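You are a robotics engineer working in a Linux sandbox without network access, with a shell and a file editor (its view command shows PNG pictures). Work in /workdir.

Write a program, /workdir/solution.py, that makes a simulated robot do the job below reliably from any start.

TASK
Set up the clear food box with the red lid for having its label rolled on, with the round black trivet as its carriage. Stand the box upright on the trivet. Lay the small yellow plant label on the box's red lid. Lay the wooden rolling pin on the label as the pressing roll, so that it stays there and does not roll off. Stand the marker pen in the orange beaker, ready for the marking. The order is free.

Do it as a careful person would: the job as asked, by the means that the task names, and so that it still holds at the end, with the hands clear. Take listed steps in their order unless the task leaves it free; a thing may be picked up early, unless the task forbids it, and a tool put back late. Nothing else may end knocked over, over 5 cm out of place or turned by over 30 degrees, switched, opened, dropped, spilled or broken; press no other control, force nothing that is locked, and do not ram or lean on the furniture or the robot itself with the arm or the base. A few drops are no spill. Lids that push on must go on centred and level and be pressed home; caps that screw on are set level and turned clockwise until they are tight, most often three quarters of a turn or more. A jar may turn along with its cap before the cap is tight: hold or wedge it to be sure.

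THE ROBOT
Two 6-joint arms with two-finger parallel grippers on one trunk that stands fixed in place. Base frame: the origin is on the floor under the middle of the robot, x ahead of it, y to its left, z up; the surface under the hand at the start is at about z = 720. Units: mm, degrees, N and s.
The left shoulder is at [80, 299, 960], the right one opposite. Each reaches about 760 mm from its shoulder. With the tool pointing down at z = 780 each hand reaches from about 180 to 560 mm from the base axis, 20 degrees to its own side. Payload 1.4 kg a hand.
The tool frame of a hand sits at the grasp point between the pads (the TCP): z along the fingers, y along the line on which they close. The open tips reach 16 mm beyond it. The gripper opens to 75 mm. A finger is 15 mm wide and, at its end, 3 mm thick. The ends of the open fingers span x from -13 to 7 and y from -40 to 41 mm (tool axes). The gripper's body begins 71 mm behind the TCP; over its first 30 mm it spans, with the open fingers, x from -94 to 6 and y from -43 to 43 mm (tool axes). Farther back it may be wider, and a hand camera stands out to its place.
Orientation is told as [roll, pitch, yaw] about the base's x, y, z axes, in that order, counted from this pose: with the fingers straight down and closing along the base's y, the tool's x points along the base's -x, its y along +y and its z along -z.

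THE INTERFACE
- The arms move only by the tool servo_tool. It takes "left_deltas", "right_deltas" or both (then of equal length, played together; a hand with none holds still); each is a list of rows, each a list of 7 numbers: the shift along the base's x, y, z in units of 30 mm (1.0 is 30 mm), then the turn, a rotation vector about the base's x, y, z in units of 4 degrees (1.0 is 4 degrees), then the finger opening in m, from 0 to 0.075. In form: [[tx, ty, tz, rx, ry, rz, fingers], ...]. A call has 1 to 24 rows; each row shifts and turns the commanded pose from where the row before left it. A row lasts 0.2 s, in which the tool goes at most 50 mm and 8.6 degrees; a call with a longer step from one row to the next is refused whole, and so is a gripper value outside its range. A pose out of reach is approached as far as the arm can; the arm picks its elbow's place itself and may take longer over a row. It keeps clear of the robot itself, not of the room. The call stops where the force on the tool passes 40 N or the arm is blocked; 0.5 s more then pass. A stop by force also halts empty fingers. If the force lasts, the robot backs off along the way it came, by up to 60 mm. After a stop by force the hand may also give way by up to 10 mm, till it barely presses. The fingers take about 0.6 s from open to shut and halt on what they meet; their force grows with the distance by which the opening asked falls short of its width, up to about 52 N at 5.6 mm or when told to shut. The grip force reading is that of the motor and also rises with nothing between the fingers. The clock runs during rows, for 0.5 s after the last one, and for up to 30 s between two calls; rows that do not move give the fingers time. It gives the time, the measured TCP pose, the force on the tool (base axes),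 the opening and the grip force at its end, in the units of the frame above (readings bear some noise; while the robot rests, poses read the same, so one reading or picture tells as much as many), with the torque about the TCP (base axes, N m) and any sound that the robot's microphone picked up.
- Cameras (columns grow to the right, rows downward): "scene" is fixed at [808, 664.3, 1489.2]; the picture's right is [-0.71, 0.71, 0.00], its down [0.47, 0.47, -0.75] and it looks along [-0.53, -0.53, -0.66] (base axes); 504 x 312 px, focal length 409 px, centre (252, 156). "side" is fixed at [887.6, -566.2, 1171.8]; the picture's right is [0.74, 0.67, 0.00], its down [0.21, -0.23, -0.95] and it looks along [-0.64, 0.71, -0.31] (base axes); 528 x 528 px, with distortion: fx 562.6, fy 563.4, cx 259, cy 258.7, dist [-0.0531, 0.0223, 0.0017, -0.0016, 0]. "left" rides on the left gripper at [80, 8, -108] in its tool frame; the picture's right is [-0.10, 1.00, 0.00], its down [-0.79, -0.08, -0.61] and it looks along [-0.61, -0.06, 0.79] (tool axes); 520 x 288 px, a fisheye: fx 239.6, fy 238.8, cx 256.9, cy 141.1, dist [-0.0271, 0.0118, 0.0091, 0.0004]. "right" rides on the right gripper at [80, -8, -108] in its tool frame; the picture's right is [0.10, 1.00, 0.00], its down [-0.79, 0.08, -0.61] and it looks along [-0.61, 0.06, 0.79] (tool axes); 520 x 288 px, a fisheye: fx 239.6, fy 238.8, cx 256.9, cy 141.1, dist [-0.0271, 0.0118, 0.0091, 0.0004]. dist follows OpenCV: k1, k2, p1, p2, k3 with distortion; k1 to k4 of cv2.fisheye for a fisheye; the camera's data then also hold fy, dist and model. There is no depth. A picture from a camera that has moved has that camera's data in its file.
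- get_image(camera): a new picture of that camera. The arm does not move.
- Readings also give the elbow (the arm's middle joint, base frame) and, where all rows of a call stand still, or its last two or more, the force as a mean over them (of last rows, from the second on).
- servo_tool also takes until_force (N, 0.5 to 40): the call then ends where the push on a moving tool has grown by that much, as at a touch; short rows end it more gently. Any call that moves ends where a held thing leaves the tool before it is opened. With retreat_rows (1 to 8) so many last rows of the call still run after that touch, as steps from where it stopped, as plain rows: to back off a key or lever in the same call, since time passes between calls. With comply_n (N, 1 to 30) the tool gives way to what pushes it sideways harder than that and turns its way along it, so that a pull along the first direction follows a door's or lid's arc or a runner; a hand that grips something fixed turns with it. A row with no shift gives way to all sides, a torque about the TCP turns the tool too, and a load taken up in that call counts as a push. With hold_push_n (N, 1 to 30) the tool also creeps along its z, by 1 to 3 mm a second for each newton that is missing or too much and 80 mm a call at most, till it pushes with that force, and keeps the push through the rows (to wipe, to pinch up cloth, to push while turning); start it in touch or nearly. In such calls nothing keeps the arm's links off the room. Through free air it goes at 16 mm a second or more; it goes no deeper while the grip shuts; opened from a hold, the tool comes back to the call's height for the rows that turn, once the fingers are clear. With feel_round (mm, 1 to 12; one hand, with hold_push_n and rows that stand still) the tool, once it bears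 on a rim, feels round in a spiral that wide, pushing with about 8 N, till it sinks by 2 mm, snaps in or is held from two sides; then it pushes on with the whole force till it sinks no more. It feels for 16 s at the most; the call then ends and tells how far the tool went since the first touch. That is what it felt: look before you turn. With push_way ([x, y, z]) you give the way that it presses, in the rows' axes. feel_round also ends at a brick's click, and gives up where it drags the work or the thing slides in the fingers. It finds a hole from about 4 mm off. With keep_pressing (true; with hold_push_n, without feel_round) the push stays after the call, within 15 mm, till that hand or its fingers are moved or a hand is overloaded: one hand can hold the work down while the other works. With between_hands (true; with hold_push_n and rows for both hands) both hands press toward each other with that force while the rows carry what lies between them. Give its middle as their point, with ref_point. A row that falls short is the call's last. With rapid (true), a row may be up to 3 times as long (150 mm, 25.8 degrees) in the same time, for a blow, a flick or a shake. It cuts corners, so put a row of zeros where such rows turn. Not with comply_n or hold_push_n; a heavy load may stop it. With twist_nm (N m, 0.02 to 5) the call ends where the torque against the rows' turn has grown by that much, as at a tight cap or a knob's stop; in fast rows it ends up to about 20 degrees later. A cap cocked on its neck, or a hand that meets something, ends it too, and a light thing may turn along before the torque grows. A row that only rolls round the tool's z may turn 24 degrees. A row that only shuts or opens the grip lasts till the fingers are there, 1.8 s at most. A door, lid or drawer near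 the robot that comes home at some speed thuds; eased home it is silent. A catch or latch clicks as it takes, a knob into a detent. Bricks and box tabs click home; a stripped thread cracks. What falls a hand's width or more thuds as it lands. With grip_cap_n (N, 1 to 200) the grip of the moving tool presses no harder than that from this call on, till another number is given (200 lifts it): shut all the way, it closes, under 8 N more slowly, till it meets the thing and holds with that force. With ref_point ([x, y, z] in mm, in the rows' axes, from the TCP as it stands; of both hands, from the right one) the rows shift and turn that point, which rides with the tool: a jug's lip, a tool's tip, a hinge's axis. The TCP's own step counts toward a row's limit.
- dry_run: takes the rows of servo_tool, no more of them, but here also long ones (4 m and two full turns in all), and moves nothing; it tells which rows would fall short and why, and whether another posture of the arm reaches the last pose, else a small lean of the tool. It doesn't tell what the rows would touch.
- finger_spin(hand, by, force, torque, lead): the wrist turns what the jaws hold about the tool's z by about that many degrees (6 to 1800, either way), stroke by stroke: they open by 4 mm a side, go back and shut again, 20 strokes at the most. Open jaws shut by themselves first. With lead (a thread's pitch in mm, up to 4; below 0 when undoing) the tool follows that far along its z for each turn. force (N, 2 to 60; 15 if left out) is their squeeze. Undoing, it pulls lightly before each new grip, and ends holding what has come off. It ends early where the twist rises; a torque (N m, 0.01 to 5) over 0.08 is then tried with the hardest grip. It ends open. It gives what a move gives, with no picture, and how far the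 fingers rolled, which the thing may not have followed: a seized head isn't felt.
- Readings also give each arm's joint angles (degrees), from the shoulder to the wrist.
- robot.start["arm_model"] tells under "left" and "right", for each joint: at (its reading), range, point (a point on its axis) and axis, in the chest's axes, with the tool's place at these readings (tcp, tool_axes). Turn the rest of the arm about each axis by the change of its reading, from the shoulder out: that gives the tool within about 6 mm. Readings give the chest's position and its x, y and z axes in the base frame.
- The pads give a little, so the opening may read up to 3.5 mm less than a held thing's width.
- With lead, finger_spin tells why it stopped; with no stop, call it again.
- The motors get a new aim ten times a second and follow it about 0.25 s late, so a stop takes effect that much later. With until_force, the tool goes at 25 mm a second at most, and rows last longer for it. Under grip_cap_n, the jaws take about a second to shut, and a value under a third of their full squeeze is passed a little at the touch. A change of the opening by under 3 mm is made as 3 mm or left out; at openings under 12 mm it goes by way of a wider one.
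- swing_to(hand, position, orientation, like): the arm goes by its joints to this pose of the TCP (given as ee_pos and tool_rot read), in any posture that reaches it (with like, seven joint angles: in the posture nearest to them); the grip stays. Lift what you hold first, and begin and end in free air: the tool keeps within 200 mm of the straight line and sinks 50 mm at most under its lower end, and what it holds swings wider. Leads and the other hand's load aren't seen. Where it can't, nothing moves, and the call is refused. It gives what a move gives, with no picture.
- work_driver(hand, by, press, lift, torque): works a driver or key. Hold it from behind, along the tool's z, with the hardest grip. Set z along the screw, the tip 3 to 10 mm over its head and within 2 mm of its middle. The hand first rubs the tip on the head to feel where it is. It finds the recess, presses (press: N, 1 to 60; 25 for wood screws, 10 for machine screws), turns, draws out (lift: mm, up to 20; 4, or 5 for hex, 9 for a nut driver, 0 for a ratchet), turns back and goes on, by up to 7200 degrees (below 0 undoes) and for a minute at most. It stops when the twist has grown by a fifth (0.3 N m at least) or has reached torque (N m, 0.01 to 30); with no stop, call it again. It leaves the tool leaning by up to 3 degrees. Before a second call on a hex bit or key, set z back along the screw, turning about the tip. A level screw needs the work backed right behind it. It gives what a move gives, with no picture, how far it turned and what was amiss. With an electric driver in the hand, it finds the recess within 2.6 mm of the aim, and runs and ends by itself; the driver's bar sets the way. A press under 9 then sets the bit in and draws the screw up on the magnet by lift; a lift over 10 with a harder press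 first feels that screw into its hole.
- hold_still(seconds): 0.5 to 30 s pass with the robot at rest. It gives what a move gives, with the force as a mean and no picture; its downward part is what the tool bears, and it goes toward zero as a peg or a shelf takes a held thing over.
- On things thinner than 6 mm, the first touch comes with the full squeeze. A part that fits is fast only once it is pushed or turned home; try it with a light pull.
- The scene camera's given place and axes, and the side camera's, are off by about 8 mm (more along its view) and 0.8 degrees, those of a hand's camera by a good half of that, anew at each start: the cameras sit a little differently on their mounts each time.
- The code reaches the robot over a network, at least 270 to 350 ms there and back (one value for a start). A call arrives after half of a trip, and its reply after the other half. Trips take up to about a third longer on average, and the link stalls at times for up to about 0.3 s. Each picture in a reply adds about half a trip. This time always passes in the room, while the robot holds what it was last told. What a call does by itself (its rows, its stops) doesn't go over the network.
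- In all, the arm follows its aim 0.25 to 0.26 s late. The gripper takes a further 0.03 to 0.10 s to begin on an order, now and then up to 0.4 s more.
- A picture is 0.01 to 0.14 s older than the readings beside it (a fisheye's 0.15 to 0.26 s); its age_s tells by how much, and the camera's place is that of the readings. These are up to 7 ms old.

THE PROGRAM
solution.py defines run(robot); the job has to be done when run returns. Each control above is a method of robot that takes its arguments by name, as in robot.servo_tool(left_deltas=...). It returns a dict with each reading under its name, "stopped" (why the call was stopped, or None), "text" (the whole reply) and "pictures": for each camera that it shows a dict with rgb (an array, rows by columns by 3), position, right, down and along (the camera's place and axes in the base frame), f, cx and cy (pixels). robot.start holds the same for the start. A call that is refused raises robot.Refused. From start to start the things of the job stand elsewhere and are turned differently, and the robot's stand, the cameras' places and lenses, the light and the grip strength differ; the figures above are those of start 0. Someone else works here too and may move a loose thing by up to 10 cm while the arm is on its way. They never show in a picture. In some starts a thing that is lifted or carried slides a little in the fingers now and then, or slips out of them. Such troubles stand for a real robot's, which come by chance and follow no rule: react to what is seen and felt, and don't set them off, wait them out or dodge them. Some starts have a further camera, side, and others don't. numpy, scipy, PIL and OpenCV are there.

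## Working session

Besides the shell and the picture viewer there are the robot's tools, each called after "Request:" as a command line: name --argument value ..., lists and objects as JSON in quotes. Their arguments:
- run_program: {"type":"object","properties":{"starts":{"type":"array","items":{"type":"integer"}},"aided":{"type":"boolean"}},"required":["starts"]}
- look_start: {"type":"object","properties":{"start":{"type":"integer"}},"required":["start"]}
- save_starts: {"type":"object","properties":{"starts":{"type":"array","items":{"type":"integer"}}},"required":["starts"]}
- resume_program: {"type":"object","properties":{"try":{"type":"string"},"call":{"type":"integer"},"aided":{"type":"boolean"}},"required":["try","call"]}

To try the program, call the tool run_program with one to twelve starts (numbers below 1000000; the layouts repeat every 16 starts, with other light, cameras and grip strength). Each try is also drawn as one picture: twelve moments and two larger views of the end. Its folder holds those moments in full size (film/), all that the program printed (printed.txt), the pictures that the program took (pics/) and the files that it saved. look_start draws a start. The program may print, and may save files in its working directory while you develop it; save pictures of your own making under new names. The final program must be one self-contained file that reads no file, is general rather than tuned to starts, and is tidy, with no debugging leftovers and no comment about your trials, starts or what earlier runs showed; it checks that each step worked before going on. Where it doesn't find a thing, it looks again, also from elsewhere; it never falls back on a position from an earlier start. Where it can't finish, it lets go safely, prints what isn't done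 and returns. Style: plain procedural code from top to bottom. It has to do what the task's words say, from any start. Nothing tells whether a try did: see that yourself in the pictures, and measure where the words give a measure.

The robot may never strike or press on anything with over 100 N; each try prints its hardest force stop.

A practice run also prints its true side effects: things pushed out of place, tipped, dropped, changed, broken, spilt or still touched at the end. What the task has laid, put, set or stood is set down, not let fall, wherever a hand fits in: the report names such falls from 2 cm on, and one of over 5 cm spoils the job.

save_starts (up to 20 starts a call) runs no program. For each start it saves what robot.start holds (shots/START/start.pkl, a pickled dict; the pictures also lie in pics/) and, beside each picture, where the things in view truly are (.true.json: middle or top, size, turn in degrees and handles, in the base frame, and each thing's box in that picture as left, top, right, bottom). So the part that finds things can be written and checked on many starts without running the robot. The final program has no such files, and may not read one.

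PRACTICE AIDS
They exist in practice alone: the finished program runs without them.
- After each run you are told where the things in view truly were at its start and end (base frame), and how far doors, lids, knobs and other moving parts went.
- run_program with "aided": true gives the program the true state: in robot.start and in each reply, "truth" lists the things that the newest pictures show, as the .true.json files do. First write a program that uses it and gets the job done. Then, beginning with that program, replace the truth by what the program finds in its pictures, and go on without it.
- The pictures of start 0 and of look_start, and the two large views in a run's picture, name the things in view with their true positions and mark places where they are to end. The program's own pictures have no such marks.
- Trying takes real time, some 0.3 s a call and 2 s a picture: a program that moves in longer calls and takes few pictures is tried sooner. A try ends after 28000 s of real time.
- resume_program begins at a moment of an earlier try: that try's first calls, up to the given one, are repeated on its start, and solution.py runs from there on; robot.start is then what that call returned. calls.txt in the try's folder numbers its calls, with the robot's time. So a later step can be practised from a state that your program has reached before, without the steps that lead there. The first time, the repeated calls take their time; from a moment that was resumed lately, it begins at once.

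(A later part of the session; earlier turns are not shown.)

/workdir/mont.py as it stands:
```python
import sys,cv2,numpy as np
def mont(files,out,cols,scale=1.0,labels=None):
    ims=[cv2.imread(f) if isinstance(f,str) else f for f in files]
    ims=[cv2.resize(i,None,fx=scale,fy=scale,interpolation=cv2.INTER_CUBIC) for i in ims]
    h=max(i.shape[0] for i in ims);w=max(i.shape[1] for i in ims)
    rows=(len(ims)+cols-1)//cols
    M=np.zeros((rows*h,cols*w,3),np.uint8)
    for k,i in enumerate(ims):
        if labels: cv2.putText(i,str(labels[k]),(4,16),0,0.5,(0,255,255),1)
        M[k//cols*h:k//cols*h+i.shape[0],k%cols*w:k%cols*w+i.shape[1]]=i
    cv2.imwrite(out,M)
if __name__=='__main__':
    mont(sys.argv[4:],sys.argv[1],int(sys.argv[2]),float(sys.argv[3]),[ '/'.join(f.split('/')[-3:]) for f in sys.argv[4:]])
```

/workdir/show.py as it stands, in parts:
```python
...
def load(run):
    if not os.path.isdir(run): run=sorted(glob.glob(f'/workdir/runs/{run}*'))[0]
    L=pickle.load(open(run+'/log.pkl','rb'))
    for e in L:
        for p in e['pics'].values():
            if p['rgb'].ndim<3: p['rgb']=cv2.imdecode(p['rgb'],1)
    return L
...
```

```bash
cd /workdir && cat src/c_filter.py src/e_look.py; cat show.py; cat t_mc.py; cat x_lean.py; cat dev.py
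```

```text
# ---------------------------------------------------------------- the filter

# Six numbers for each of these, with their spread before anything is seen.
SPREAD = {"scene": [7, 7, 7, 0.6, 0.6, 0.6], "side": [7, 7, 7, 0.6, 0.6, 0.6]}
for side in HANDS:
    SPREAD[side + " mount"] = [4.5, 4.5, 4.5, 0.3, 0.3, 0.3]
    SPREAD[side + " offset"] = [1.0, 2.0, 2.0, 2.0, 1.8, 2.5]
    SPREAD[side + " play"] = [0.3, 0.35, 0.35, 0.5, 0.4, 0.4]
SPREAD.update({name: [30, 30, 0.5, 0.2, 0.2, 20] for name in PARTS})
# How a held thing shifts in tool axes: always a little, and more when it slides between the pads.
GIVE = dict.fromkeys(PARTS, [0.5, 0.1, 0.5, 0.2, 0.7, 0.2]) | {"box": [2, 1, 2, 2, 2, 2]}
SLIDE = [8, 1, 8, 1.5, 10, 1.5]
SLOT = {name: np.arange(6) + 6 * k for k, name in enumerate(SPREAD)}


def begin(robot):
    start = robot.start
    take_readings(start)
    world.update(robot=robot, axes={}, lost=set(PARTS), held={}, seen_at={}, detail={},
                 found_at={}, taken_from={}, pen="outside",
                 state=np.zeros(6 * len(SPREAD)),
                 cov=np.diag(np.concatenate(list(SPREAD.values())) ** 2),
                 arm={hand: read_arm_model(start, hand) for hand in HANDS},
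                 gap=dict.fromkeys(HANDS, OPEN), lead=dict.fromkeys(HANDS, np.zeros(6)),
                 force=dict.fromkeys(HANDS, np.zeros(3)),
                 fixed=[name for name in ("scene", "side") if name in start["pictures"]],
                 mount={hand: combine(invert(world["read"][hand]), given_pose(start["pictures"][hand]))
                        for hand in HANDS})


def values(key, state=None):
    return (world["state"] if state is None else state)[SLOT[key]]


def joint_error(hand, state=None):
    return values(hand + " offset", state) + values(hand + " play", state)


def tool_pose(hand, state=None):
    """Where the tool truly is."""
    pose, joints = world["read"][hand], read_joints(hand)
    read, true = forward(hand, joints), forward(hand, joints + joint_error(hand, state))
    return pose[0] + true[0] - read[0], true[1] @ read[1].T @ pose[1]


def true_joints(hand):
    joints = read_joints(hand) + joint_error(hand)
    finer = inverse(hand, tool_pose(hand), joints)
    return joints if finer is None else finer


def thing_pose(name, state=None):
    """Where a thing is.  The filter tells a held thing in the axes of the tool that holds it."""
    numbers, hand = values(name, state), world["held"].get(name)
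    pose = numbers[:3], turn(numbers[3:]) @ world["axes"][name]
    return combine(tool_pose(hand, state), pose) if hand else pose


def set_thing(name, pose, spread=None, hand=None):
    """Forget what was known of a thing and start again from this pose."""
    world["held"].pop(name, None)
    if hand:
        world["held"][name], pose = hand, combine(invert(tool_pose(hand)), pose)
    slot, world["axes"][name] = SLOT[name], pose[1]
    world["state"][slot] = np.r_[pose[0], 0, 0, 0]
    world["cov"][slot, :] = world["cov"][:, slot] = 0
    world["cov"][slot, slot] = np.square(SPREAD[name] if spread is None else spread)
    world["lost"].discard(name)


def loosen(name, spread):
    world["cov"][SLOT[name], SLOT[name]] += np.square(spread)


def fade_play(hand):
    """The play in the joints is known less well the farther they have turned since the last look."""
    joints, slot = read_joints(hand), SLOT[hand + " play"]
    keep = np.exp(-0.15 - np.linalg.norm(joints - world["seen_at"].get(hand, joints)) / 50)
    world["seen_at"][hand] = joints
    world["state"][slot] *= keep
    world["cov"][slot, :] *= keep
    world["cov"][:, slot] *= keep
    loosen(hand + " play", np.sqrt(1 - keep ** 2) * np.array(SPREAD[hand + " play"]))


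# ---------------------------------------------------------------- looking

WORKPLACE = np.array([[200, -480], [800, 600]])
MAY_LIE_ON = {"box": ["trivet"], "label": ["trivet", "box"], "pin": ["trivet", "box"], "pen": ["trivet", "box"]}


def remembered():
    return copy.deepcopy({key: world[key] for key in ("state", "cov", "axes", "lost")})


def match(view, names):
    """Update the filter with those of these things that are in view and match.  Gives their shares."""
    if names:
        _, _, _, owner, shown, _ = edge_model(view, names, world["state"], unknowns=False)
        names = [name for name in names if shown[owner == name].mean() > 0.15]
    if not names:
        return {}
    state, cov, shares = fit_edges(view, names, align(view, names))
    good = [name for name in names if shares[name][0] > 0.4]
    if good and good != names:
        state, cov, refitted = fit_edges(view, good, align(view, good))
        shares.update(refitted)
    if good:
        world.update(state=state, cov=cov)
    return shares


def steady_picture(camera):
    """A hand may swing on after a move, unseen by the readings: wait for two pictures that agree."""
    for _ in range(8):
        picture = world["robot"].get_image(camera=camera)["pictures"][camera]
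        grey = np.log(picture["rgb"].astype(np.float32).mean(2) + 20)
        detail = unit((cv2.GaussianBlur(grey, (0, 0), 2) - cv2.GaussianBlur(grey, (0, 0), 6)).ravel())
        last, world["detail"][camera] = world["detail"].get(camera), detail
        if camera not in HANDS or last is not None and detail @ last > 0.99:
            break
    return picture


def take_view(camera):
    picture = steady_picture(camera)
    view = {"camera": camera, "picture": picture, "maps": material_maps(picture["rgb"])}
    if camera in HANDS:
        world["read"][camera] = combine(given_pose(picture), invert(world["mount"][camera]))
        fade_play(camera)
        view["clear"] = clear_pixels(view)
        match(view, ["fingers"])
    return view


def look(hand=None):
    """Take a picture with every camera and learn from them, from this hand's first.  Gives the views."""
    known = sorted(set(PARTS) - world["lost"])
    views = [take_view(camera) for camera in sorted(HANDS, key=lambda other: other != hand) + world["fixed"]]
    for name in known:
        loosen(name, GIVE[name] if name in world["held"] else [0.5, 0.5, 0, 0, 0, 0.4])
    for view in views:
        view["clear"] = clear_pixels(view)
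        view["shares"] = match(view, known)
    return views


def backing(shares, name):
    """The share of a thing's outline that matched in several views; less where little of it shows."""
    matched, shown = np.transpose([some.get(name, (0, 0)) for some in shares])
    return matched @ shown / max(shown.sum(), 0.6)


def search(view, name):
    """The poses at which a thing fits one picture best, whatever was known of it."""
    areas = [(TABLE + HEIGHT[name], *WORKPLACE)] + [(TABLE + STAND_HEIGHT, *WORKPLACE)] * (name == "label")
    for other in sorted(set(MAY_LIE_ON.get(name, ())) - world["lost"]):
        place = thing_pose(other)[0]
        areas.append((place[2] + TOP + HEIGHT[name], place[:2] - 60, place[:2] + 60))
    kept, found = remembered(), []
    for pose in [pose for area in areas for pose in candidates(view, name, *area)]:
        set_thing(name, pose)
        state, _, shares = fit_edges(view, [name], world["state"])
        found.append((backing([shares], name), thing_pose(name, state)))
    world.update(kept)
    return [pose for worth, pose in sorted(found, key=lambda trial: -trial[0])[:3] if worth > 0.4]


def guesses(views, name):
    """Poses, each with its spread, to which a thing may have slid or been moved."""
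    if name not in world["lost"]:
        yield thing_pose(name), SLIDE if name in world["held"] else [10, 10, 1, 1, 2, 10]
    if name not in world["held"]:
        for view in sorted(views, key=lambda view: view["camera"] in HANDS):
            yield from ((pose, SPREAD[name]) for pose in search(view, name))


def check(views, name):
    """Seek a thing anew unless the views together bear out where it is thought to be."""
    worth, hand = backing([view["shares"] for view in views], name), world["held"].get(name)
    if worth > 0.6:
        return
    best = max(worth + 0.15, 0.5), None
    for pose, spread in guesses(views, name):
        kept = remembered()
        set_thing(name, pose, spread, hand)
        shares = [match(view, [name]) for view in sorted(views, key=lambda view: view["camera"] in HANDS)]
        best = better(best, (backing(shares, name), remembered()))
        world.update(kept)
        if best[1] and best[0] > 0.7:
            break
    if best[1]:
        world.update(best[1])
    elif worth < 0.3 and not hand:
        world["lost"].add(name)


def confirm(name, hand=None):
    """Look again, also at what is held.  True if the thing is seen about where it was thought to be."""
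    before, views = None if name in world["lost"] else thing_pose(name), look(hand)
    for other in {name: None} | world["held"]:
        check(views, other)
    return bool(before) and name not in world["lost"] and distance(before, thing_pose(name)) < 15


def beaker_filled(views):
    """Whether a black end of the pen shows in the beaker's mouth."""
    if "beaker" in world["lost"]:
        return False
    grid = block(range(-36, 37, 2), range(-36, 37, 2), (56,))
    mouth = carried(thing_pose("beaker"), grid[np.hypot(grid[:, 0], grid[:, 1]) <= 36])
    shares = []
    for view in views:
        eye = camera_pose(view)
        pixels = project(view, eye, mouth)[None]
        clear = sample(view["clear"], pixels) > 0.9
        if clear.mean() > 0.5 and unit(eye[0] - mouth.mean(0))[2] > 0.2:
            bright, _, warmth = (sample(plane, pixels)[clear] for plane in colours(view["picture"]["rgb"]))
            shares.append(((bright < 5.9) & (warmth < 0.22)).mean())
    return max(shares, default=0) > 0.008


"""python3 show.py run n:cam,... (n or cam may be *) [scale] [cols]: model edges over the logged pictures"""
import sys,os,pickle,types,glob
os.environ['OMP_NUM_THREADS']='1';os.environ['OPENBLAS_NUM_THREADS']='1'
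import core
from core import *
from mont import mont
np.set_printoptions(precision=1,suppress=True,linewidth=200)
def load(run):
    if not os.path.isdir(run): run=sorted(glob.glob(f'/workdir/runs/{run}*'))[0]
    L=pickle.load(open(run+'/log.pkl','rb'))
    for e in L:
        for p in e['pics'].values():
            if p['rgb'].ndim<3: p['rgb']=cv2.imdecode(p['rgb'],1)
    return L
def restore(e,which):
    world.clear();world.update(copy.deepcopy(e[which]));world['detail']={}
    world['robot']=types.SimpleNamespace(get_image=lambda camera:{'pictures':{camera:e['pics'][camera]}})
def view_of(e,cam):
    v={"camera":cam,"picture":e['pics'][cam],"maps":material_maps(e['pics'][cam]['rgb'])};v['clear']=clear_pixels(v);v['shares']=e['shares'][cam];return v
def draw(e,cam,scale=2,gain=True):
    v=view_of(e,cam);rgb=v['picture']['rgb'][...,::-1]
    if gain: rgb=(255*(rgb/255.)**0.7).astype(np.uint8)
    img=cv2.resize(rgb,None,fx=scale,fy=scale,interpolation=cv2.INTER_CUBIC)
    names=sorted(set(world['axes'])-world['lost'])+['fingers']*(cam in HANDS)
    if names:
        px,nr,mat,own,shown,_=edge_model(v,names,world['state'],False)
        off,cl=nearest_edges(v,px,nr,mat,2)
        for p,s,o,c in zip(px,shown,off,cl):
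            if np.abs(p).max()<3000:
                col=(255,128,0) if not s else (0,255,0) if c>.5 and abs(o)<1.3 else (0,255,255) if c>.15 and abs(o)<1.3 else (255,0,255)
                cv2.circle(img,tuple(np.round(((p+.5)*scale-.5)*16).astype(int).tolist()),20,col,-1,cv2.LINE_AA,4)
    return img[int(216*scale):] if cam=='side' else img
if __name__=='__main__':
    L=load(sys.argv[1]);sel=[x.split(':') for x in sys.argv[2].split(',')];scale=float(sys.argv[3]);ims=[];lab=[]
    for e in L:
        for cam in e['pics']:
            if any(n in('*',str(e['n'])) and c in('*',cam) for n,c in sel):
                restore(e,'after');ims.append(draw(e,cam,scale));lab.append(f"#{e['n']} {cam} "+' '.join(f'{k[:3]}:{x[0]:.1f}/{x[1]:.1f}' for k,x in e['shares'][cam].items()))
    mont(ims,'/workdir/v/show.png',int(sys.argv[4]),1,lab)
import os
os.environ['OMP_NUM_THREADS']='1';os.environ['OPENBLAS_NUM_THREADS']='1'
from t_plan import *
rng=np.random.default_rng(int(sys.argv[2]));name=sys.argv[1]
def moved(s,name):
    while True:
        setup(s);p,a=thing_pose(name);q=(p+rng.uniform(50,100)*level(rng.uniform(0,360)),turn([0,0,rng.uniform(-30,30)*(name in('pen','box','pin'))])@a)
        bx=thing_pose('box')[0][0]
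        far=carried(q,np.vstack([s_[0] for s_ in SOLIDS[name]]))
        if name=='box' and far[:,0].max()>bx+112 or name=='trivet' and far[:,0].max()>bx+190 or far[:,0].min()<bx-195: continue
        if clearance(q,SOLIDS[name],obstacles([name,'table']))>8: set_thing(name,q);return q
out=[]
for s in range(16):
    line=f'{s:2d}'
    for k in range(int(sys.argv[3])):
        q=moved(s,name)
        if name in('pen','pin'):
            w=max(ease_of(h,name,q,hold,50) for hold in grips(name) for h in HANDS)
        elif name=='beaker':
            w=max(best_setting(h,'pen',hold)[0] for hold in grips('pen')[:6:2] for h in HANDS)
        else:
            home=thing_pose('box');tg=lambda r:(thing_pose('trivet')[0]+(68.5+r)*UP,home[1])
            def rate(hand,hold):
                poses=[combine(b,hold) for b in (home,shifted(home,35*UP),tg(20),tg(0))]
                return ease(hand,poses+[backed(poses[0],100),backed(poses[-1],60)],0,['box'])
            w=min(max(rate(h,hold) for hold in lid_grips(h)) for h in HANDS)
        out.append(w);line+=f' {w:5.2f}'+(f'({q[0][0]:.0f},{q[0][1]:.0f},{heading(q[1][:,0]):.0f})' if w<0.3 else '')
    print(line,flush=True)
out=np.array(out);print(name,'share <0:',(out<0).mean(),'<0.3:',(out<0.3).mean(),'<0.55:',(out<.55).mean())
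def run(robot):
    resume(robot,'037_start74',158)
    for name in ('label','pin'):
        for k in range(3):
            look_round(["trivet", "box", "beaker", "pin", "label"])
            if in_place(name) or not supports_ready(name): break
            h,hold=best_grip(name);say('  >> lean',h,h and np.degrees(np.arccos(-hold[1][2,2])).round())
            carry(name)
    print([in_place(n) for n in ('box','label','pin')])
# ---- development hooks (appended to the program for practice runs only)
import pickle, time as _time, traceback as _tb
np.set_printoptions(precision=1,suppress=True,linewidth=200)
_NAMES={'lid':'box','trivet':'trivet','orange beaker':'beaker','plant label':'label','marker pen':'pen','rolling pin':'pin'}
def truths(L): return {_NAMES[t['name']]:(np.array(t['centre']),turn([0,0,t['yaw']+(90 if t['name']=='plant label' else 0)]),t.get('tilt')) for t in L or [] if t['name'] in _NAMES and (t['name']!='lid' or abs(t['size'][0]-170)<3)}
_LOG=[];_AIM={};_MOV=[];_TXT=open('dev.txt','w');_T={}
def say(*a):
    print(*a,file=_TXT,flush=True)
def snapshot(): return copy.deepcopy({k:({a:b for a,b in v.items() if a not in('pictures','truth','arm_model')} if k=='reply' else v) for k,v in world.items() if k not in('robot','detail')})
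class Spy:
    def __init__(s,r): s.r=r;s.start=r.start;s.Refused=r.Refused;s.n=0
    def get_image(s,**k):
        r=s.r.get_image(**k);s.n+=1;s.pic=r['pictures'][k['camera']];_T.update(truths(r.get('truth')));s.truth=truths(r.get('truth'));return r
    def __getattr__(s,name):
        def f(**k):
            r=getattr(s.r,name)(**k);s.n+=1
            for h in HANDS:
                a=_AIM.setdefault(h,(np.array(s.start[h+'_ee_pos']),from_angles(*s.start[h+'_tool_rot'])@FINGERS_DOWN))
                for row in k.get(h+'_deltas',[]): a=(a[0]+30*np.array(row[:3]),turn(4*np.array(row[3:6]))@a[1])
                if r['stopped'] and h+'_deltas' in k: a=(np.array(r[h+'_ee_pos']),from_angles(*r[h+'_tool_rot'])@FINGERS_DOWN)
                _AIM[h]=a
            _MOV.append(dict(n=s.n,k=k,aim=dict(_AIM),r={a:b for a,b in r.items() if a not in('pictures','truth')}))
            hs=[h for h in HANDS if h+'_deltas' in k] or HANDS
            who='<'.join(x.name for x in _tb.extract_stack()[-2:-7:-1] if x.name not in('run','play','_run','<module>'))
            say(f"#{s.n} t={r['clock']:.0f} {who}",{a:b for a,b in k.items() if 'deltas' not in a} or '',len(k.get(hs[0]+'_deltas',[])),' | '.join(f"{h[0]} {np.array(r[h+'_ee_pos'])} F{np.array(r.get(h+'_mean force',r[h+'_ft_force']))} gap {r[h+'_finger_gap']} g{r[h+'_grip_force']:.0f}" for h in hs),'STOP '+r['stopped'] if r['stopped'] else '',[ (a,b) for a,b in r.items() if 'sound' in a or 'short' in a or 'note' in a] or '')
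            extra=[l for l in r['text'].split('\n') if l.strip() and not l.startswith(('clock','left_','right_','chest','left joints allow','right joints allow',"stopped","stops so far"))]
            if extra: say('      text:',extra)
            return r
        return f
_look=look
def _err(n):
    if n in world['lost']: return 'LOST'
    if n not in _T: return ''
    e=thing_pose(n)[0]-_T[n][0]
    if n!='trivet' and 'trivet' in _T and 'trivet' not in world['lost'] and 0: e[:2]-=(thing_pose('trivet')[0]-_T['trivet'][0])[:2]
    return str(np.round(e).astype(int).tolist()).replace(' ','')
def look(hand=None):
    before=snapshot();t=_time.process_time();_T.clear();views=_look(hand);R=world['robot']
    for v in views:
        if isinstance(v['picture']['rgb'],np.ndarray): v['packed']=dict(v['picture'],rgb=cv2.imencode('.jpg',np.ascontiguousarray(v['picture']['rgb']).astype(np.uint8),[cv2.IMWRITE_JPEG_QUALITY,98,cv2.IMWRITE_JPEG_SAMPLING_FACTOR,cv2.IMWRITE_JPEG_SAMPLING_FACTOR_444])[1])
    _LOG.append(dict(n=R.n,pics={v['camera']:v['packed'] for v in views},before=before,after=snapshot(),truth=dict(_T),shares={v['camera']:v['shares'] for v in views},hand=hand))
    say(f'#{R.n} look {_time.process_time()-t:.0f}s '+' '.join(f"{n}{'*'*(n in world['held'])}:{backing([v['shares'] for v in views],n):.2f}{_err(n)}" for n in PARTS if n not in world['lost']))
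    return views
_check=check
def check(views,name):
    t=_time.process_time();old=None if name in world['lost'] else thing_pose(name);_check(views,name);_LOG[-1]['after']=snapshot()
    new=None if name in world['lost'] else thing_pose(name)
    if (old is None)!=(new is None) or old is not None and distance(old,new)>0: say(f'     check {name} {_time.process_time()-t:.0f}s CHANGED',None if old is None else old[0],'->',None if new is None else new[0],_err(name))
    elif _time.process_time()-t>2: say(f'     check {name} {_time.process_time()-t:.0f}s same',_err(name))
def _tell(f):
    def g(*a,**k):
        t=_time.process_time();r=f(*a,**k)
        if f.__name__ in('best_setting',) and _tb.extract_stack()[-2].name!='carry': return r
        say(f'  >> {f.__name__}',[x for x in a if isinstance(x,str)],f'{_time.process_time()-t:.0f}s',(r[0] if isinstance(r,tuple) else r));return r
    return g
for _f in 'best_grip best_setting better_rest take put carry carry_box beaker_filled'.split(): globals()[_f]=_tell(globals()[_f])
_draw_back=draw_back
def draw_back(hand,name):
    R=world['robot']
    if R.start.get('truth') and name in('pin','label') and name not in world['lost']:
        t=R.r.get_image(camera=hand)['truth'];R.n+=1;T=truths(t)
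        if name in T and 'box' in T: say(f"  >> release {name} rel {T[name][0]-T['box'][0]} tilt {T[name][2]} box {T['box'][0]}")
    _draw_back(hand,name)
def resume(robot,run,n):
    """take up the state that an earlier try had at its look number n"""
    e=[e for e in pickle.load(open(f'/workdir/runs/{run}/log.pkl','rb')) if e['n']<=n][-1]
    world.update(e['after']);world['detail']={};world.setdefault('found_at',dict(world['taken_from']));world['robot']=robot;take_readings(robot.hold_still(seconds=0.5))
_run=run
def run(robot):
    try: _run(Spy(robot))
    except Exception: say(_tb.format_exc());print(_tb.format_exc()[-600:])
    finally: pickle.dump(_MOV,open('mov.pkl','wb'));pickle.dump(_LOG,open('log.pkl','wb'));say('cpu',_time.process_time(),'MB',__import__('resource').getrusage(0).ru_maxrss//1024)
```

```bash
cd /workdir && cat runs/040_start92/dev.txt | cut -c1-220 | tail -80; ls runs/040_start92
```

```text
  >> release label rel [  3. -37.  15.] tilt 1 box [452.  40. 797.]
#253 t=330 grip<draw_back<draw_back<carry  6 l [455.6   4.8 824.9] F[ 4.9 -2.5 -0.8] gap 15.9 g0  
#254 t=334 glide<draw_back<draw_back<carry  13 l [456.1  34.7 877.5] F[ 0.9 -1.8 -1.1] gap 15.9 g0  
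  >> carry ['label'] 13s None
#255 t=339 travel<park<look_round  24 l [340.9 337.8 994. ] F[ 2.  -0.6  1.4] gap 15.9 g0  
#261 look 1s box:0.86[2,3,0] trivet:0.88[1,3,-1] beaker:0.87[0,3,-1] label:0.87[2,0,0] pen:0.89[2,4,0] pin:0.87[2,2,0]
  >> best_grip ['pin'] 0s right
#262 t=349 travel<take<g<carry  24 r [323.6  20.8 851.6] F[-4.6 -7.   0. ] gap 74.0 g0  
#263 t=351 travel<take<g<carry  6 r [297.   51.7 833.3] F[ 0.7 -0.3  1.8] gap 74.0 g0  
#269 look 2s box:0.81[3,4,0] trivet:0.85[3,3,-1] beaker:0.85[0,4,-1] label:0.93[3,1,0] pen:0.88[2,5,0] pin:0.67[2,2,0]
#270 t=358 glide<take<g<carry  9 r [299.4  48.7 777.9] F[-0.5  0.3  1.1] gap 74.0 g0  
#276 look 2s box:0.78[2,4,0] trivet:0.82[3,4,-1] beaker:0.85[0,4,-1] label:0.91[3,1,0] pen:0.87[2,5,0] pin:0.70[2,2,0]
#277 t=364 glide<take<g<carry  6 r [303.4  48.2 745.8] F[-0.5  0.7  1.4] gap 74.0 g0  
#283 look 2s box:0.75[2,4,0] trivet:0.76[3,4,-1] beaker:0.85[0,4,-1] label:0.87[3,1,0] pen:0.88[2,6,0] pin:0.70[3,3,0]
#284 t=370 glide<take<g<carry  5 r [303.8  46.6 741.2] F[ 1.7  2.7 -0.8] gap 74.0 g0  
#285 t=372 glide<settle<take<g  5 r [306.4  48.2 745.9] F[ 1.2  3.6 -1.6] gap 74.0 g0  
#286 t=374 glide<settle<take<g  3 r [306.2  49.4 748.7] F[-0.7 -0.4 -1.1] gap 74.0 g0  
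#287 t=376 grip<take<g<carry {'grip_cap_n': 60} 6 r [305.1  49.1 748.7] F[-1.6 -2.2 -0.4] gap 55.1 g56  
#288 t=378 exert<take<g<carry  8 r [306.6  51.8 752.5] F[ 1.7  1.5 -5.8] gap 55.1 g56  
#289 t=380 glide<take<g<carry  7 r [307.1  52.  791.5] F[ 1.6  2.  -7.6] gap 55.1 g56  
#295 look 2s box:0.77[2,4,0] trivet:0.81[3,4,-1] beaker:0.84[0,4,-1] label:0.96[3,1,0] pen:0.88[2,6,0] pin*:0.58[1,0,0]
  >> take ['right', 'pin'] 7s True
  >> best_setting ['right', 'pin'] 0s 0.9213971361469583
#296 t=388 travel<put<g<carry  23 r [310.   54.8 901.9] F[ 0.2  1.2 -0.2] gap 0.0 g43 STOP stopped in row 6 (right hand): the held thing left the tool; the commanded pose is now the measured one 
  >> put ['right', 'pin', 'box'] 0s False
#297 t=390 exert<holds<carry<g  8 r [310.   54.8 901.9] F[0.4 0.8 0.3] gap 0.0 g43  
#298 t=393 grip<draw_back<draw_back<carry  6 r [309.8  54.6 901.4] F[1.3 2.1 0.7] gap 59.9 g0  
#299 t=395 grip<draw_back<draw_back<carry  6 r [310.3  54.2 901.2] F[-0.1 -0.2  0. ] gap 74.0 g0  
  >> carry ['pin'] 7s None
#300 t=401 travel<park<look_round  24 r [ 347.8 -328.7  988.1] F[ 0.   2.3 -2. ] gap 74.0 g0  
#301 t=402 travel<park<look_round  5 r [ 337.  -345.4  988.9] F[2.6 0.4 1.5] gap 74.0 g0  
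#307 look 1s box:0.81[3,4,0] trivet:0.86[2,4,-1] beaker:0.88[0,4,-1] label:0.91[3,1,0] pen:0.88[2,6,0]
     check pin 4s CHANGED None -> [319.4  65.9 747.8] [2,4,0]
  >> best_grip ['pin'] 0s right
#308 t=416 travel<take<g<carry  24 r [297.2  20.1 838. ] F[-0.6 -2.6  1. ] gap 74.0 g0  
#309 t=418 travel<take<g<carry  4 r [283.9  29.5 830.1] F[-1.  -3.6  0.9] gap 74.0 g0  
#315 look 2s box:0.81[3,4,0] trivet:0.82[2,4,-1] beaker:0.84[0,4,-1] label:0.94[3,1,0] pen:0.88[2,6,-1] pin:0.81[2,4,0]
#316 t=424 glide<take<g<carry  10 r [305.4  52.7 784.9] F[-1.5 -2.5  1.1] gap 74.0 g0  
#322 look 2s box:0.80[3,3,0] trivet:0.82[2,4,-1] beaker:0.85[0,5,-1] label:0.93[3,2,0] pen:0.86[2,6,-1] pin:0.77[2,5,0]
#323 t=431 glide<take<g<carry  7 r [319.4  60.1 760.7] F[-1.8 -3.4  2.6] gap 74.0 g0  
#329 look 2s box:0.80[3,4,0] trivet:0.76[2,4,-1] beaker:0.86[0,5,-1] label:0.96[3,2,0] pen:0.87[2,6,-1] pin:0.71[2,5,0]
#330 t=437 glide<take<g<carry  4 r [322.3  63.9 755.7] F[-1.  -2.9  1.1] gap 74.0 g0  
#331 t=438 glide<settle<take<g  4 r [321.9  62.  754.8] F[ 1.8  3.2 -0.7] gap 74.0 g0  
#332 t=440 glide<settle<take<g  3 r [320.5  59.1 752.6] F[ 1.3  3.4 -0.6] gap 74.0 g0  
#333 t=441 glide<settle<take<g  2 r [320.   57.5 752.3] F[ 1.6  3.3 -1.5] gap 74.0 g0  
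#334 t=443 grip<take<g<carry {'grip_cap_n': 60} 6 r [320.   56.7 752.3] F[ 0.7  1.9 -0.4] gap 55.6 g56  
#335 t=446 exert<take<g<carry  8 r [320.2  56.  753. ] F[ 0.4  0.7 -4.2] gap 55.6 g56  
#336 t=448 glide<take<g<carry  7 r [318.4  51.3 790.4] F[-2.  -3.1 -6.4] gap 55.6 g56  
#342 look 2s box:0.77[3,4,0] trivet:0.86[2,4,-1] beaker:0.85[0,5,-1] label:0.91[3,2,0] pen:0.87[2,6,0] pin*:0.66[2,1,0]
  >> take ['right', 'pin'] 7s True
  >> best_setting ['right', 'pin'] 0s 1.0
#343 t=458 travel<put<g<carry  22 r [458.   13.1 870.7] F[-0.6  0.7 -2.8] gap 55.6 g56  
#349 look 2s box:0.74[3,4,0] trivet:0.85[2,4,-1] beaker:0.85[0,5,-1] label:0.60[3,2,0] pen:0.85[2,6,-1] pin*:0.46[4,2,1]
#350 t=465 glide<put<g<carry  5 r [457.    8.7 845.5] F[-0.3  0.8 -3.3] gap 55.6 g56  
#356 look 2s box:0.85[3,3,0] trivet:0.84[2,4,-1] beaker:0.83[0,5,-1] label:0.26[4,2,0] pen:0.86[2,6,-1] pin*:0.60[4,3,1]
#357 t=472 glide<put<g<carry  4 r [458.    7.2 843.5] F[ 2.9  3.2 -5.8] gap 55.6 g56  
#358 t=474 glide<settle<put<g  4 r [457.    6.5 846.2] F[ 3.4  3.6 -6.2] gap 55.6 g56  
#359 t=475 glide<settle<put<g  3 r [457.    6.2 850.1] F[ 1.7  3.1 -7.2] gap 55.6 g56  
#360 t=477 glide<touch_down<put<g  3 r [457.2   6.7 847.1] F[ 2.8  3.1 -3.9] gap 55.6 g56  
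#361 t=478 glide<touch_down<put<g  3 r [457.9   7.2 845.5] F[ 1.5  1.6 -3.5] gap 55.6 g56  
#362 t=480 glide<touch_down<put<g  3 r [458.1   7.5 844.7] F[-0.8  1.  -3.4] gap 55.6 g56  
#363 t=481 glide<touch_down<put<g  3 r [459.1   8.6 844.5] F[ 0.1  0.5 -3.2] gap 55.6 g56  
#364 t=482 glide<touch_down<put<g  3 r [458.8   8.8 844. ] F[ 0.7  1.  -3.1] gap 55.6 g56  
#365 t=484 glide<touch_down<put<g  3 r [458.6   8.3 842.7] F[-0.4  0.1 -2.3] gap 55.6 g55  
#366 t=485 glide<touch_down<put<g  3 r [457.2   7.3 838.9] F[ 1.   1.1 -0.6] gap 55.6 g56  
#367 t=487 glide<touch_down<put<g  3 r [458.6   6.8 837.4] F[-2.7 -2.5 -1.4] gap 55.6 g56  
#368 t=488 glide<touch_down<put<g  3 r [458.7   6.9 837.5] F[-0.3  1.  -1. ] gap 55.6 g56  
#369 t=489 glide<touch_down<put<g  3 r [459.1   7.  837.4] F[ 0.5  1.1 -0.7] gap 55.6 g56  
#370 t=492 glide<touch_down<put<g  8 r [459.1   7.3 836.9] F[1.4 2.4 1.1] gap 55.6 g56  
  >> put ['right', 'pin', 'box'] 6s True
  >> release pin rel [  5. -27.  38.] tilt 63 box [452.  39. 797.]
#372 t=495 grip<draw_back<draw_back<carry  6 r [459.1   7.3 837. ] F[-0.1 -0.1  0.1] gap 60.5 g0  
#373 t=497 grip<draw_back<draw_back<carry  6 r [459.1   7.4 837.1] F[-0.   0.1  0.1] gap 74.5 g0  
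#374 t=501 glide<draw_back<draw_back<carry  13 r [435.8 -10.9 882.5] F[4.5 2.9 0.6] gap 74.5 g0  
  >> carry ['pin'] 13s None
#375 t=506 travel<park<look_round  24 r [ 330.7 -343.4  987.9] F[ 2.3 -0.4  0.9] gap 74.5 g0  
#376 t=507 travel<park<look_round  1 r [ 330.6 -343.3  987.9] F[ 2.4 -0.1  0.3] gap 74.5 g0  
#382 look 2s box:0.85[3,4,0] trivet:0.87[2,4,-1] beaker:0.87[0,5,-1] label:0.46[2,3,0] pen:0.86[2,6,-1] pin:0.59[2,5,0]
     check pin 20s same [2,5,0]
cpu 143.396030472 MB 340
calls.txt
dev.txt
film
film.png
log.pkl
mov.pkl
pics
printed.txt
solution.py
```

```bash
cd /workdir && grep -n "best_grip \['pen'\]\|CHANGED" runs/040_start92/dev.txt | cut -c1-200; python3 - <<'E'
import pickle
L=pickle.load(open('runs/040_start92/log.pkl','rb'))
print([e['n'] for e in L])
E
python3 show.py 040_start92 95:scene,95:left,95:right 2 2; cat t_plan.py
```

```text
4:     check trivet 0s CHANGED None -> [443.7  38.  729. ] [-6,-4,0]
5:     check box 1s CHANGED None -> [ 437.4 -133.7  779.8] [-3,4,1]
6:     check beaker 0s CHANGED None -> [446.2 369.4 777.5] [-4,3,-1]
7:     check pin 4s CHANGED None -> [299.1  55.5 747.8] [-1,4,0]
8:     check label 3s CHANGED None -> [549.5 204.2 813. ] [0,2,0]
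9:     check pen 3s CHANGED None -> [420.5 262.2 729.3] [-3,4,0]
10:  >> best_grip ['pen'] 2s left
41:  >> best_grip ['pen'] 2s left
46:     check pen 3s CHANGED [380.6 260.8 729.4] -> [471.5 228.5 728.7] [-1,2,0]
52:  >> best_grip ['pen'] 3s None
55:  >> best_grip ['pen'] 3s None
58:  >> best_grip ['pen'] 3s None
61:  >> best_grip ['pen'] 3s None
64:  >> best_grip ['pen'] 3s None
67:  >> best_grip ['pen'] 3s None
159:     check pin 4s CHANGED None -> [319.4  65.9 747.8] [2,4,0]
[8, 15, 22, 29, 41, 48, 55, 62, 73, 80, 87, 95, 99, 103, 107, 111, 115, 119, 127, 134, 141, 152, 159, 166, 173, 180, 192, 199, 206, 213, 225, 233, 240, 247, 261, 269, 276, 283, 295, 307, 315, 322, 329, 342, 349, 356, 382]
import pickle,sys,time,json,glob,numpy as np,itertools
import core as C
from core import *
np.set_printoptions(precision=1,suppress=True,linewidth=200)
NAMES={'lid':'box','trivet':'trivet','orange beaker':'beaker','plant label':'label','marker pen':'pen','rolling pin':'pin'}
class R: pass
def setup(s):
    r=R();r.start=pickle.load(open(f'shots/{s}/start.pkl','rb'));begin(r)
    for f in glob.glob(f'shots/{s}/pics/*.true.json'):
        for t in json.load(open(f))['things']:
            if t['name'] in NAMES and (t['name']!='lid' or abs(t['size'][0]-170)<3):
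                set_thing(NAMES[t['name']],(np.array(t['centre']),turn([0,0,t['yaw']+(90 if t['name']=='plant label' else 0)])))
if __name__=='__main__':
  for s in range(16):
    setup(s);box=thing_pose('box');goal=(thing_pose('trivet')[0]+68.5*UP,box[1]);around=obstacles(['box'])
    print(s,box[0],thing_pose('pen')[0],round(heading(thing_pose('pen')[1][:,0])),thing_pose('beaker')[0])
    for hand,out in (('left',1),('right',-1)):
        end=np.sign(box[1][1,0])*out;line=''
        for t,l,w in ((90,15,24),(90,30,24),(60,40,18),(45,45,10),(30,50,0),(45,55,0),(0,50,0)):
            axes=leaning((180 if end>0 else 0)+out*t,l,-out*w);h=(np.array([end*88.5,0,-7])-axes@[-9,0,10],axes)
            poses=[backed(combine(p,h),b) for p,b in ((box,0),(box,100),(shifted(box,40*UP),0),(shifted(goal,22*UP),0),(goal,0),(goal,70))]
            e=ease(hand,poses,0,around);q=inverse(hand,poses[2])
            line+=' %5.2f/%2.0f/%2.0f'%(e,q[2] if q is not None else 0,min(hand_room(p,0,around) for p in poses))
        print('   ',hand[0],line)
```

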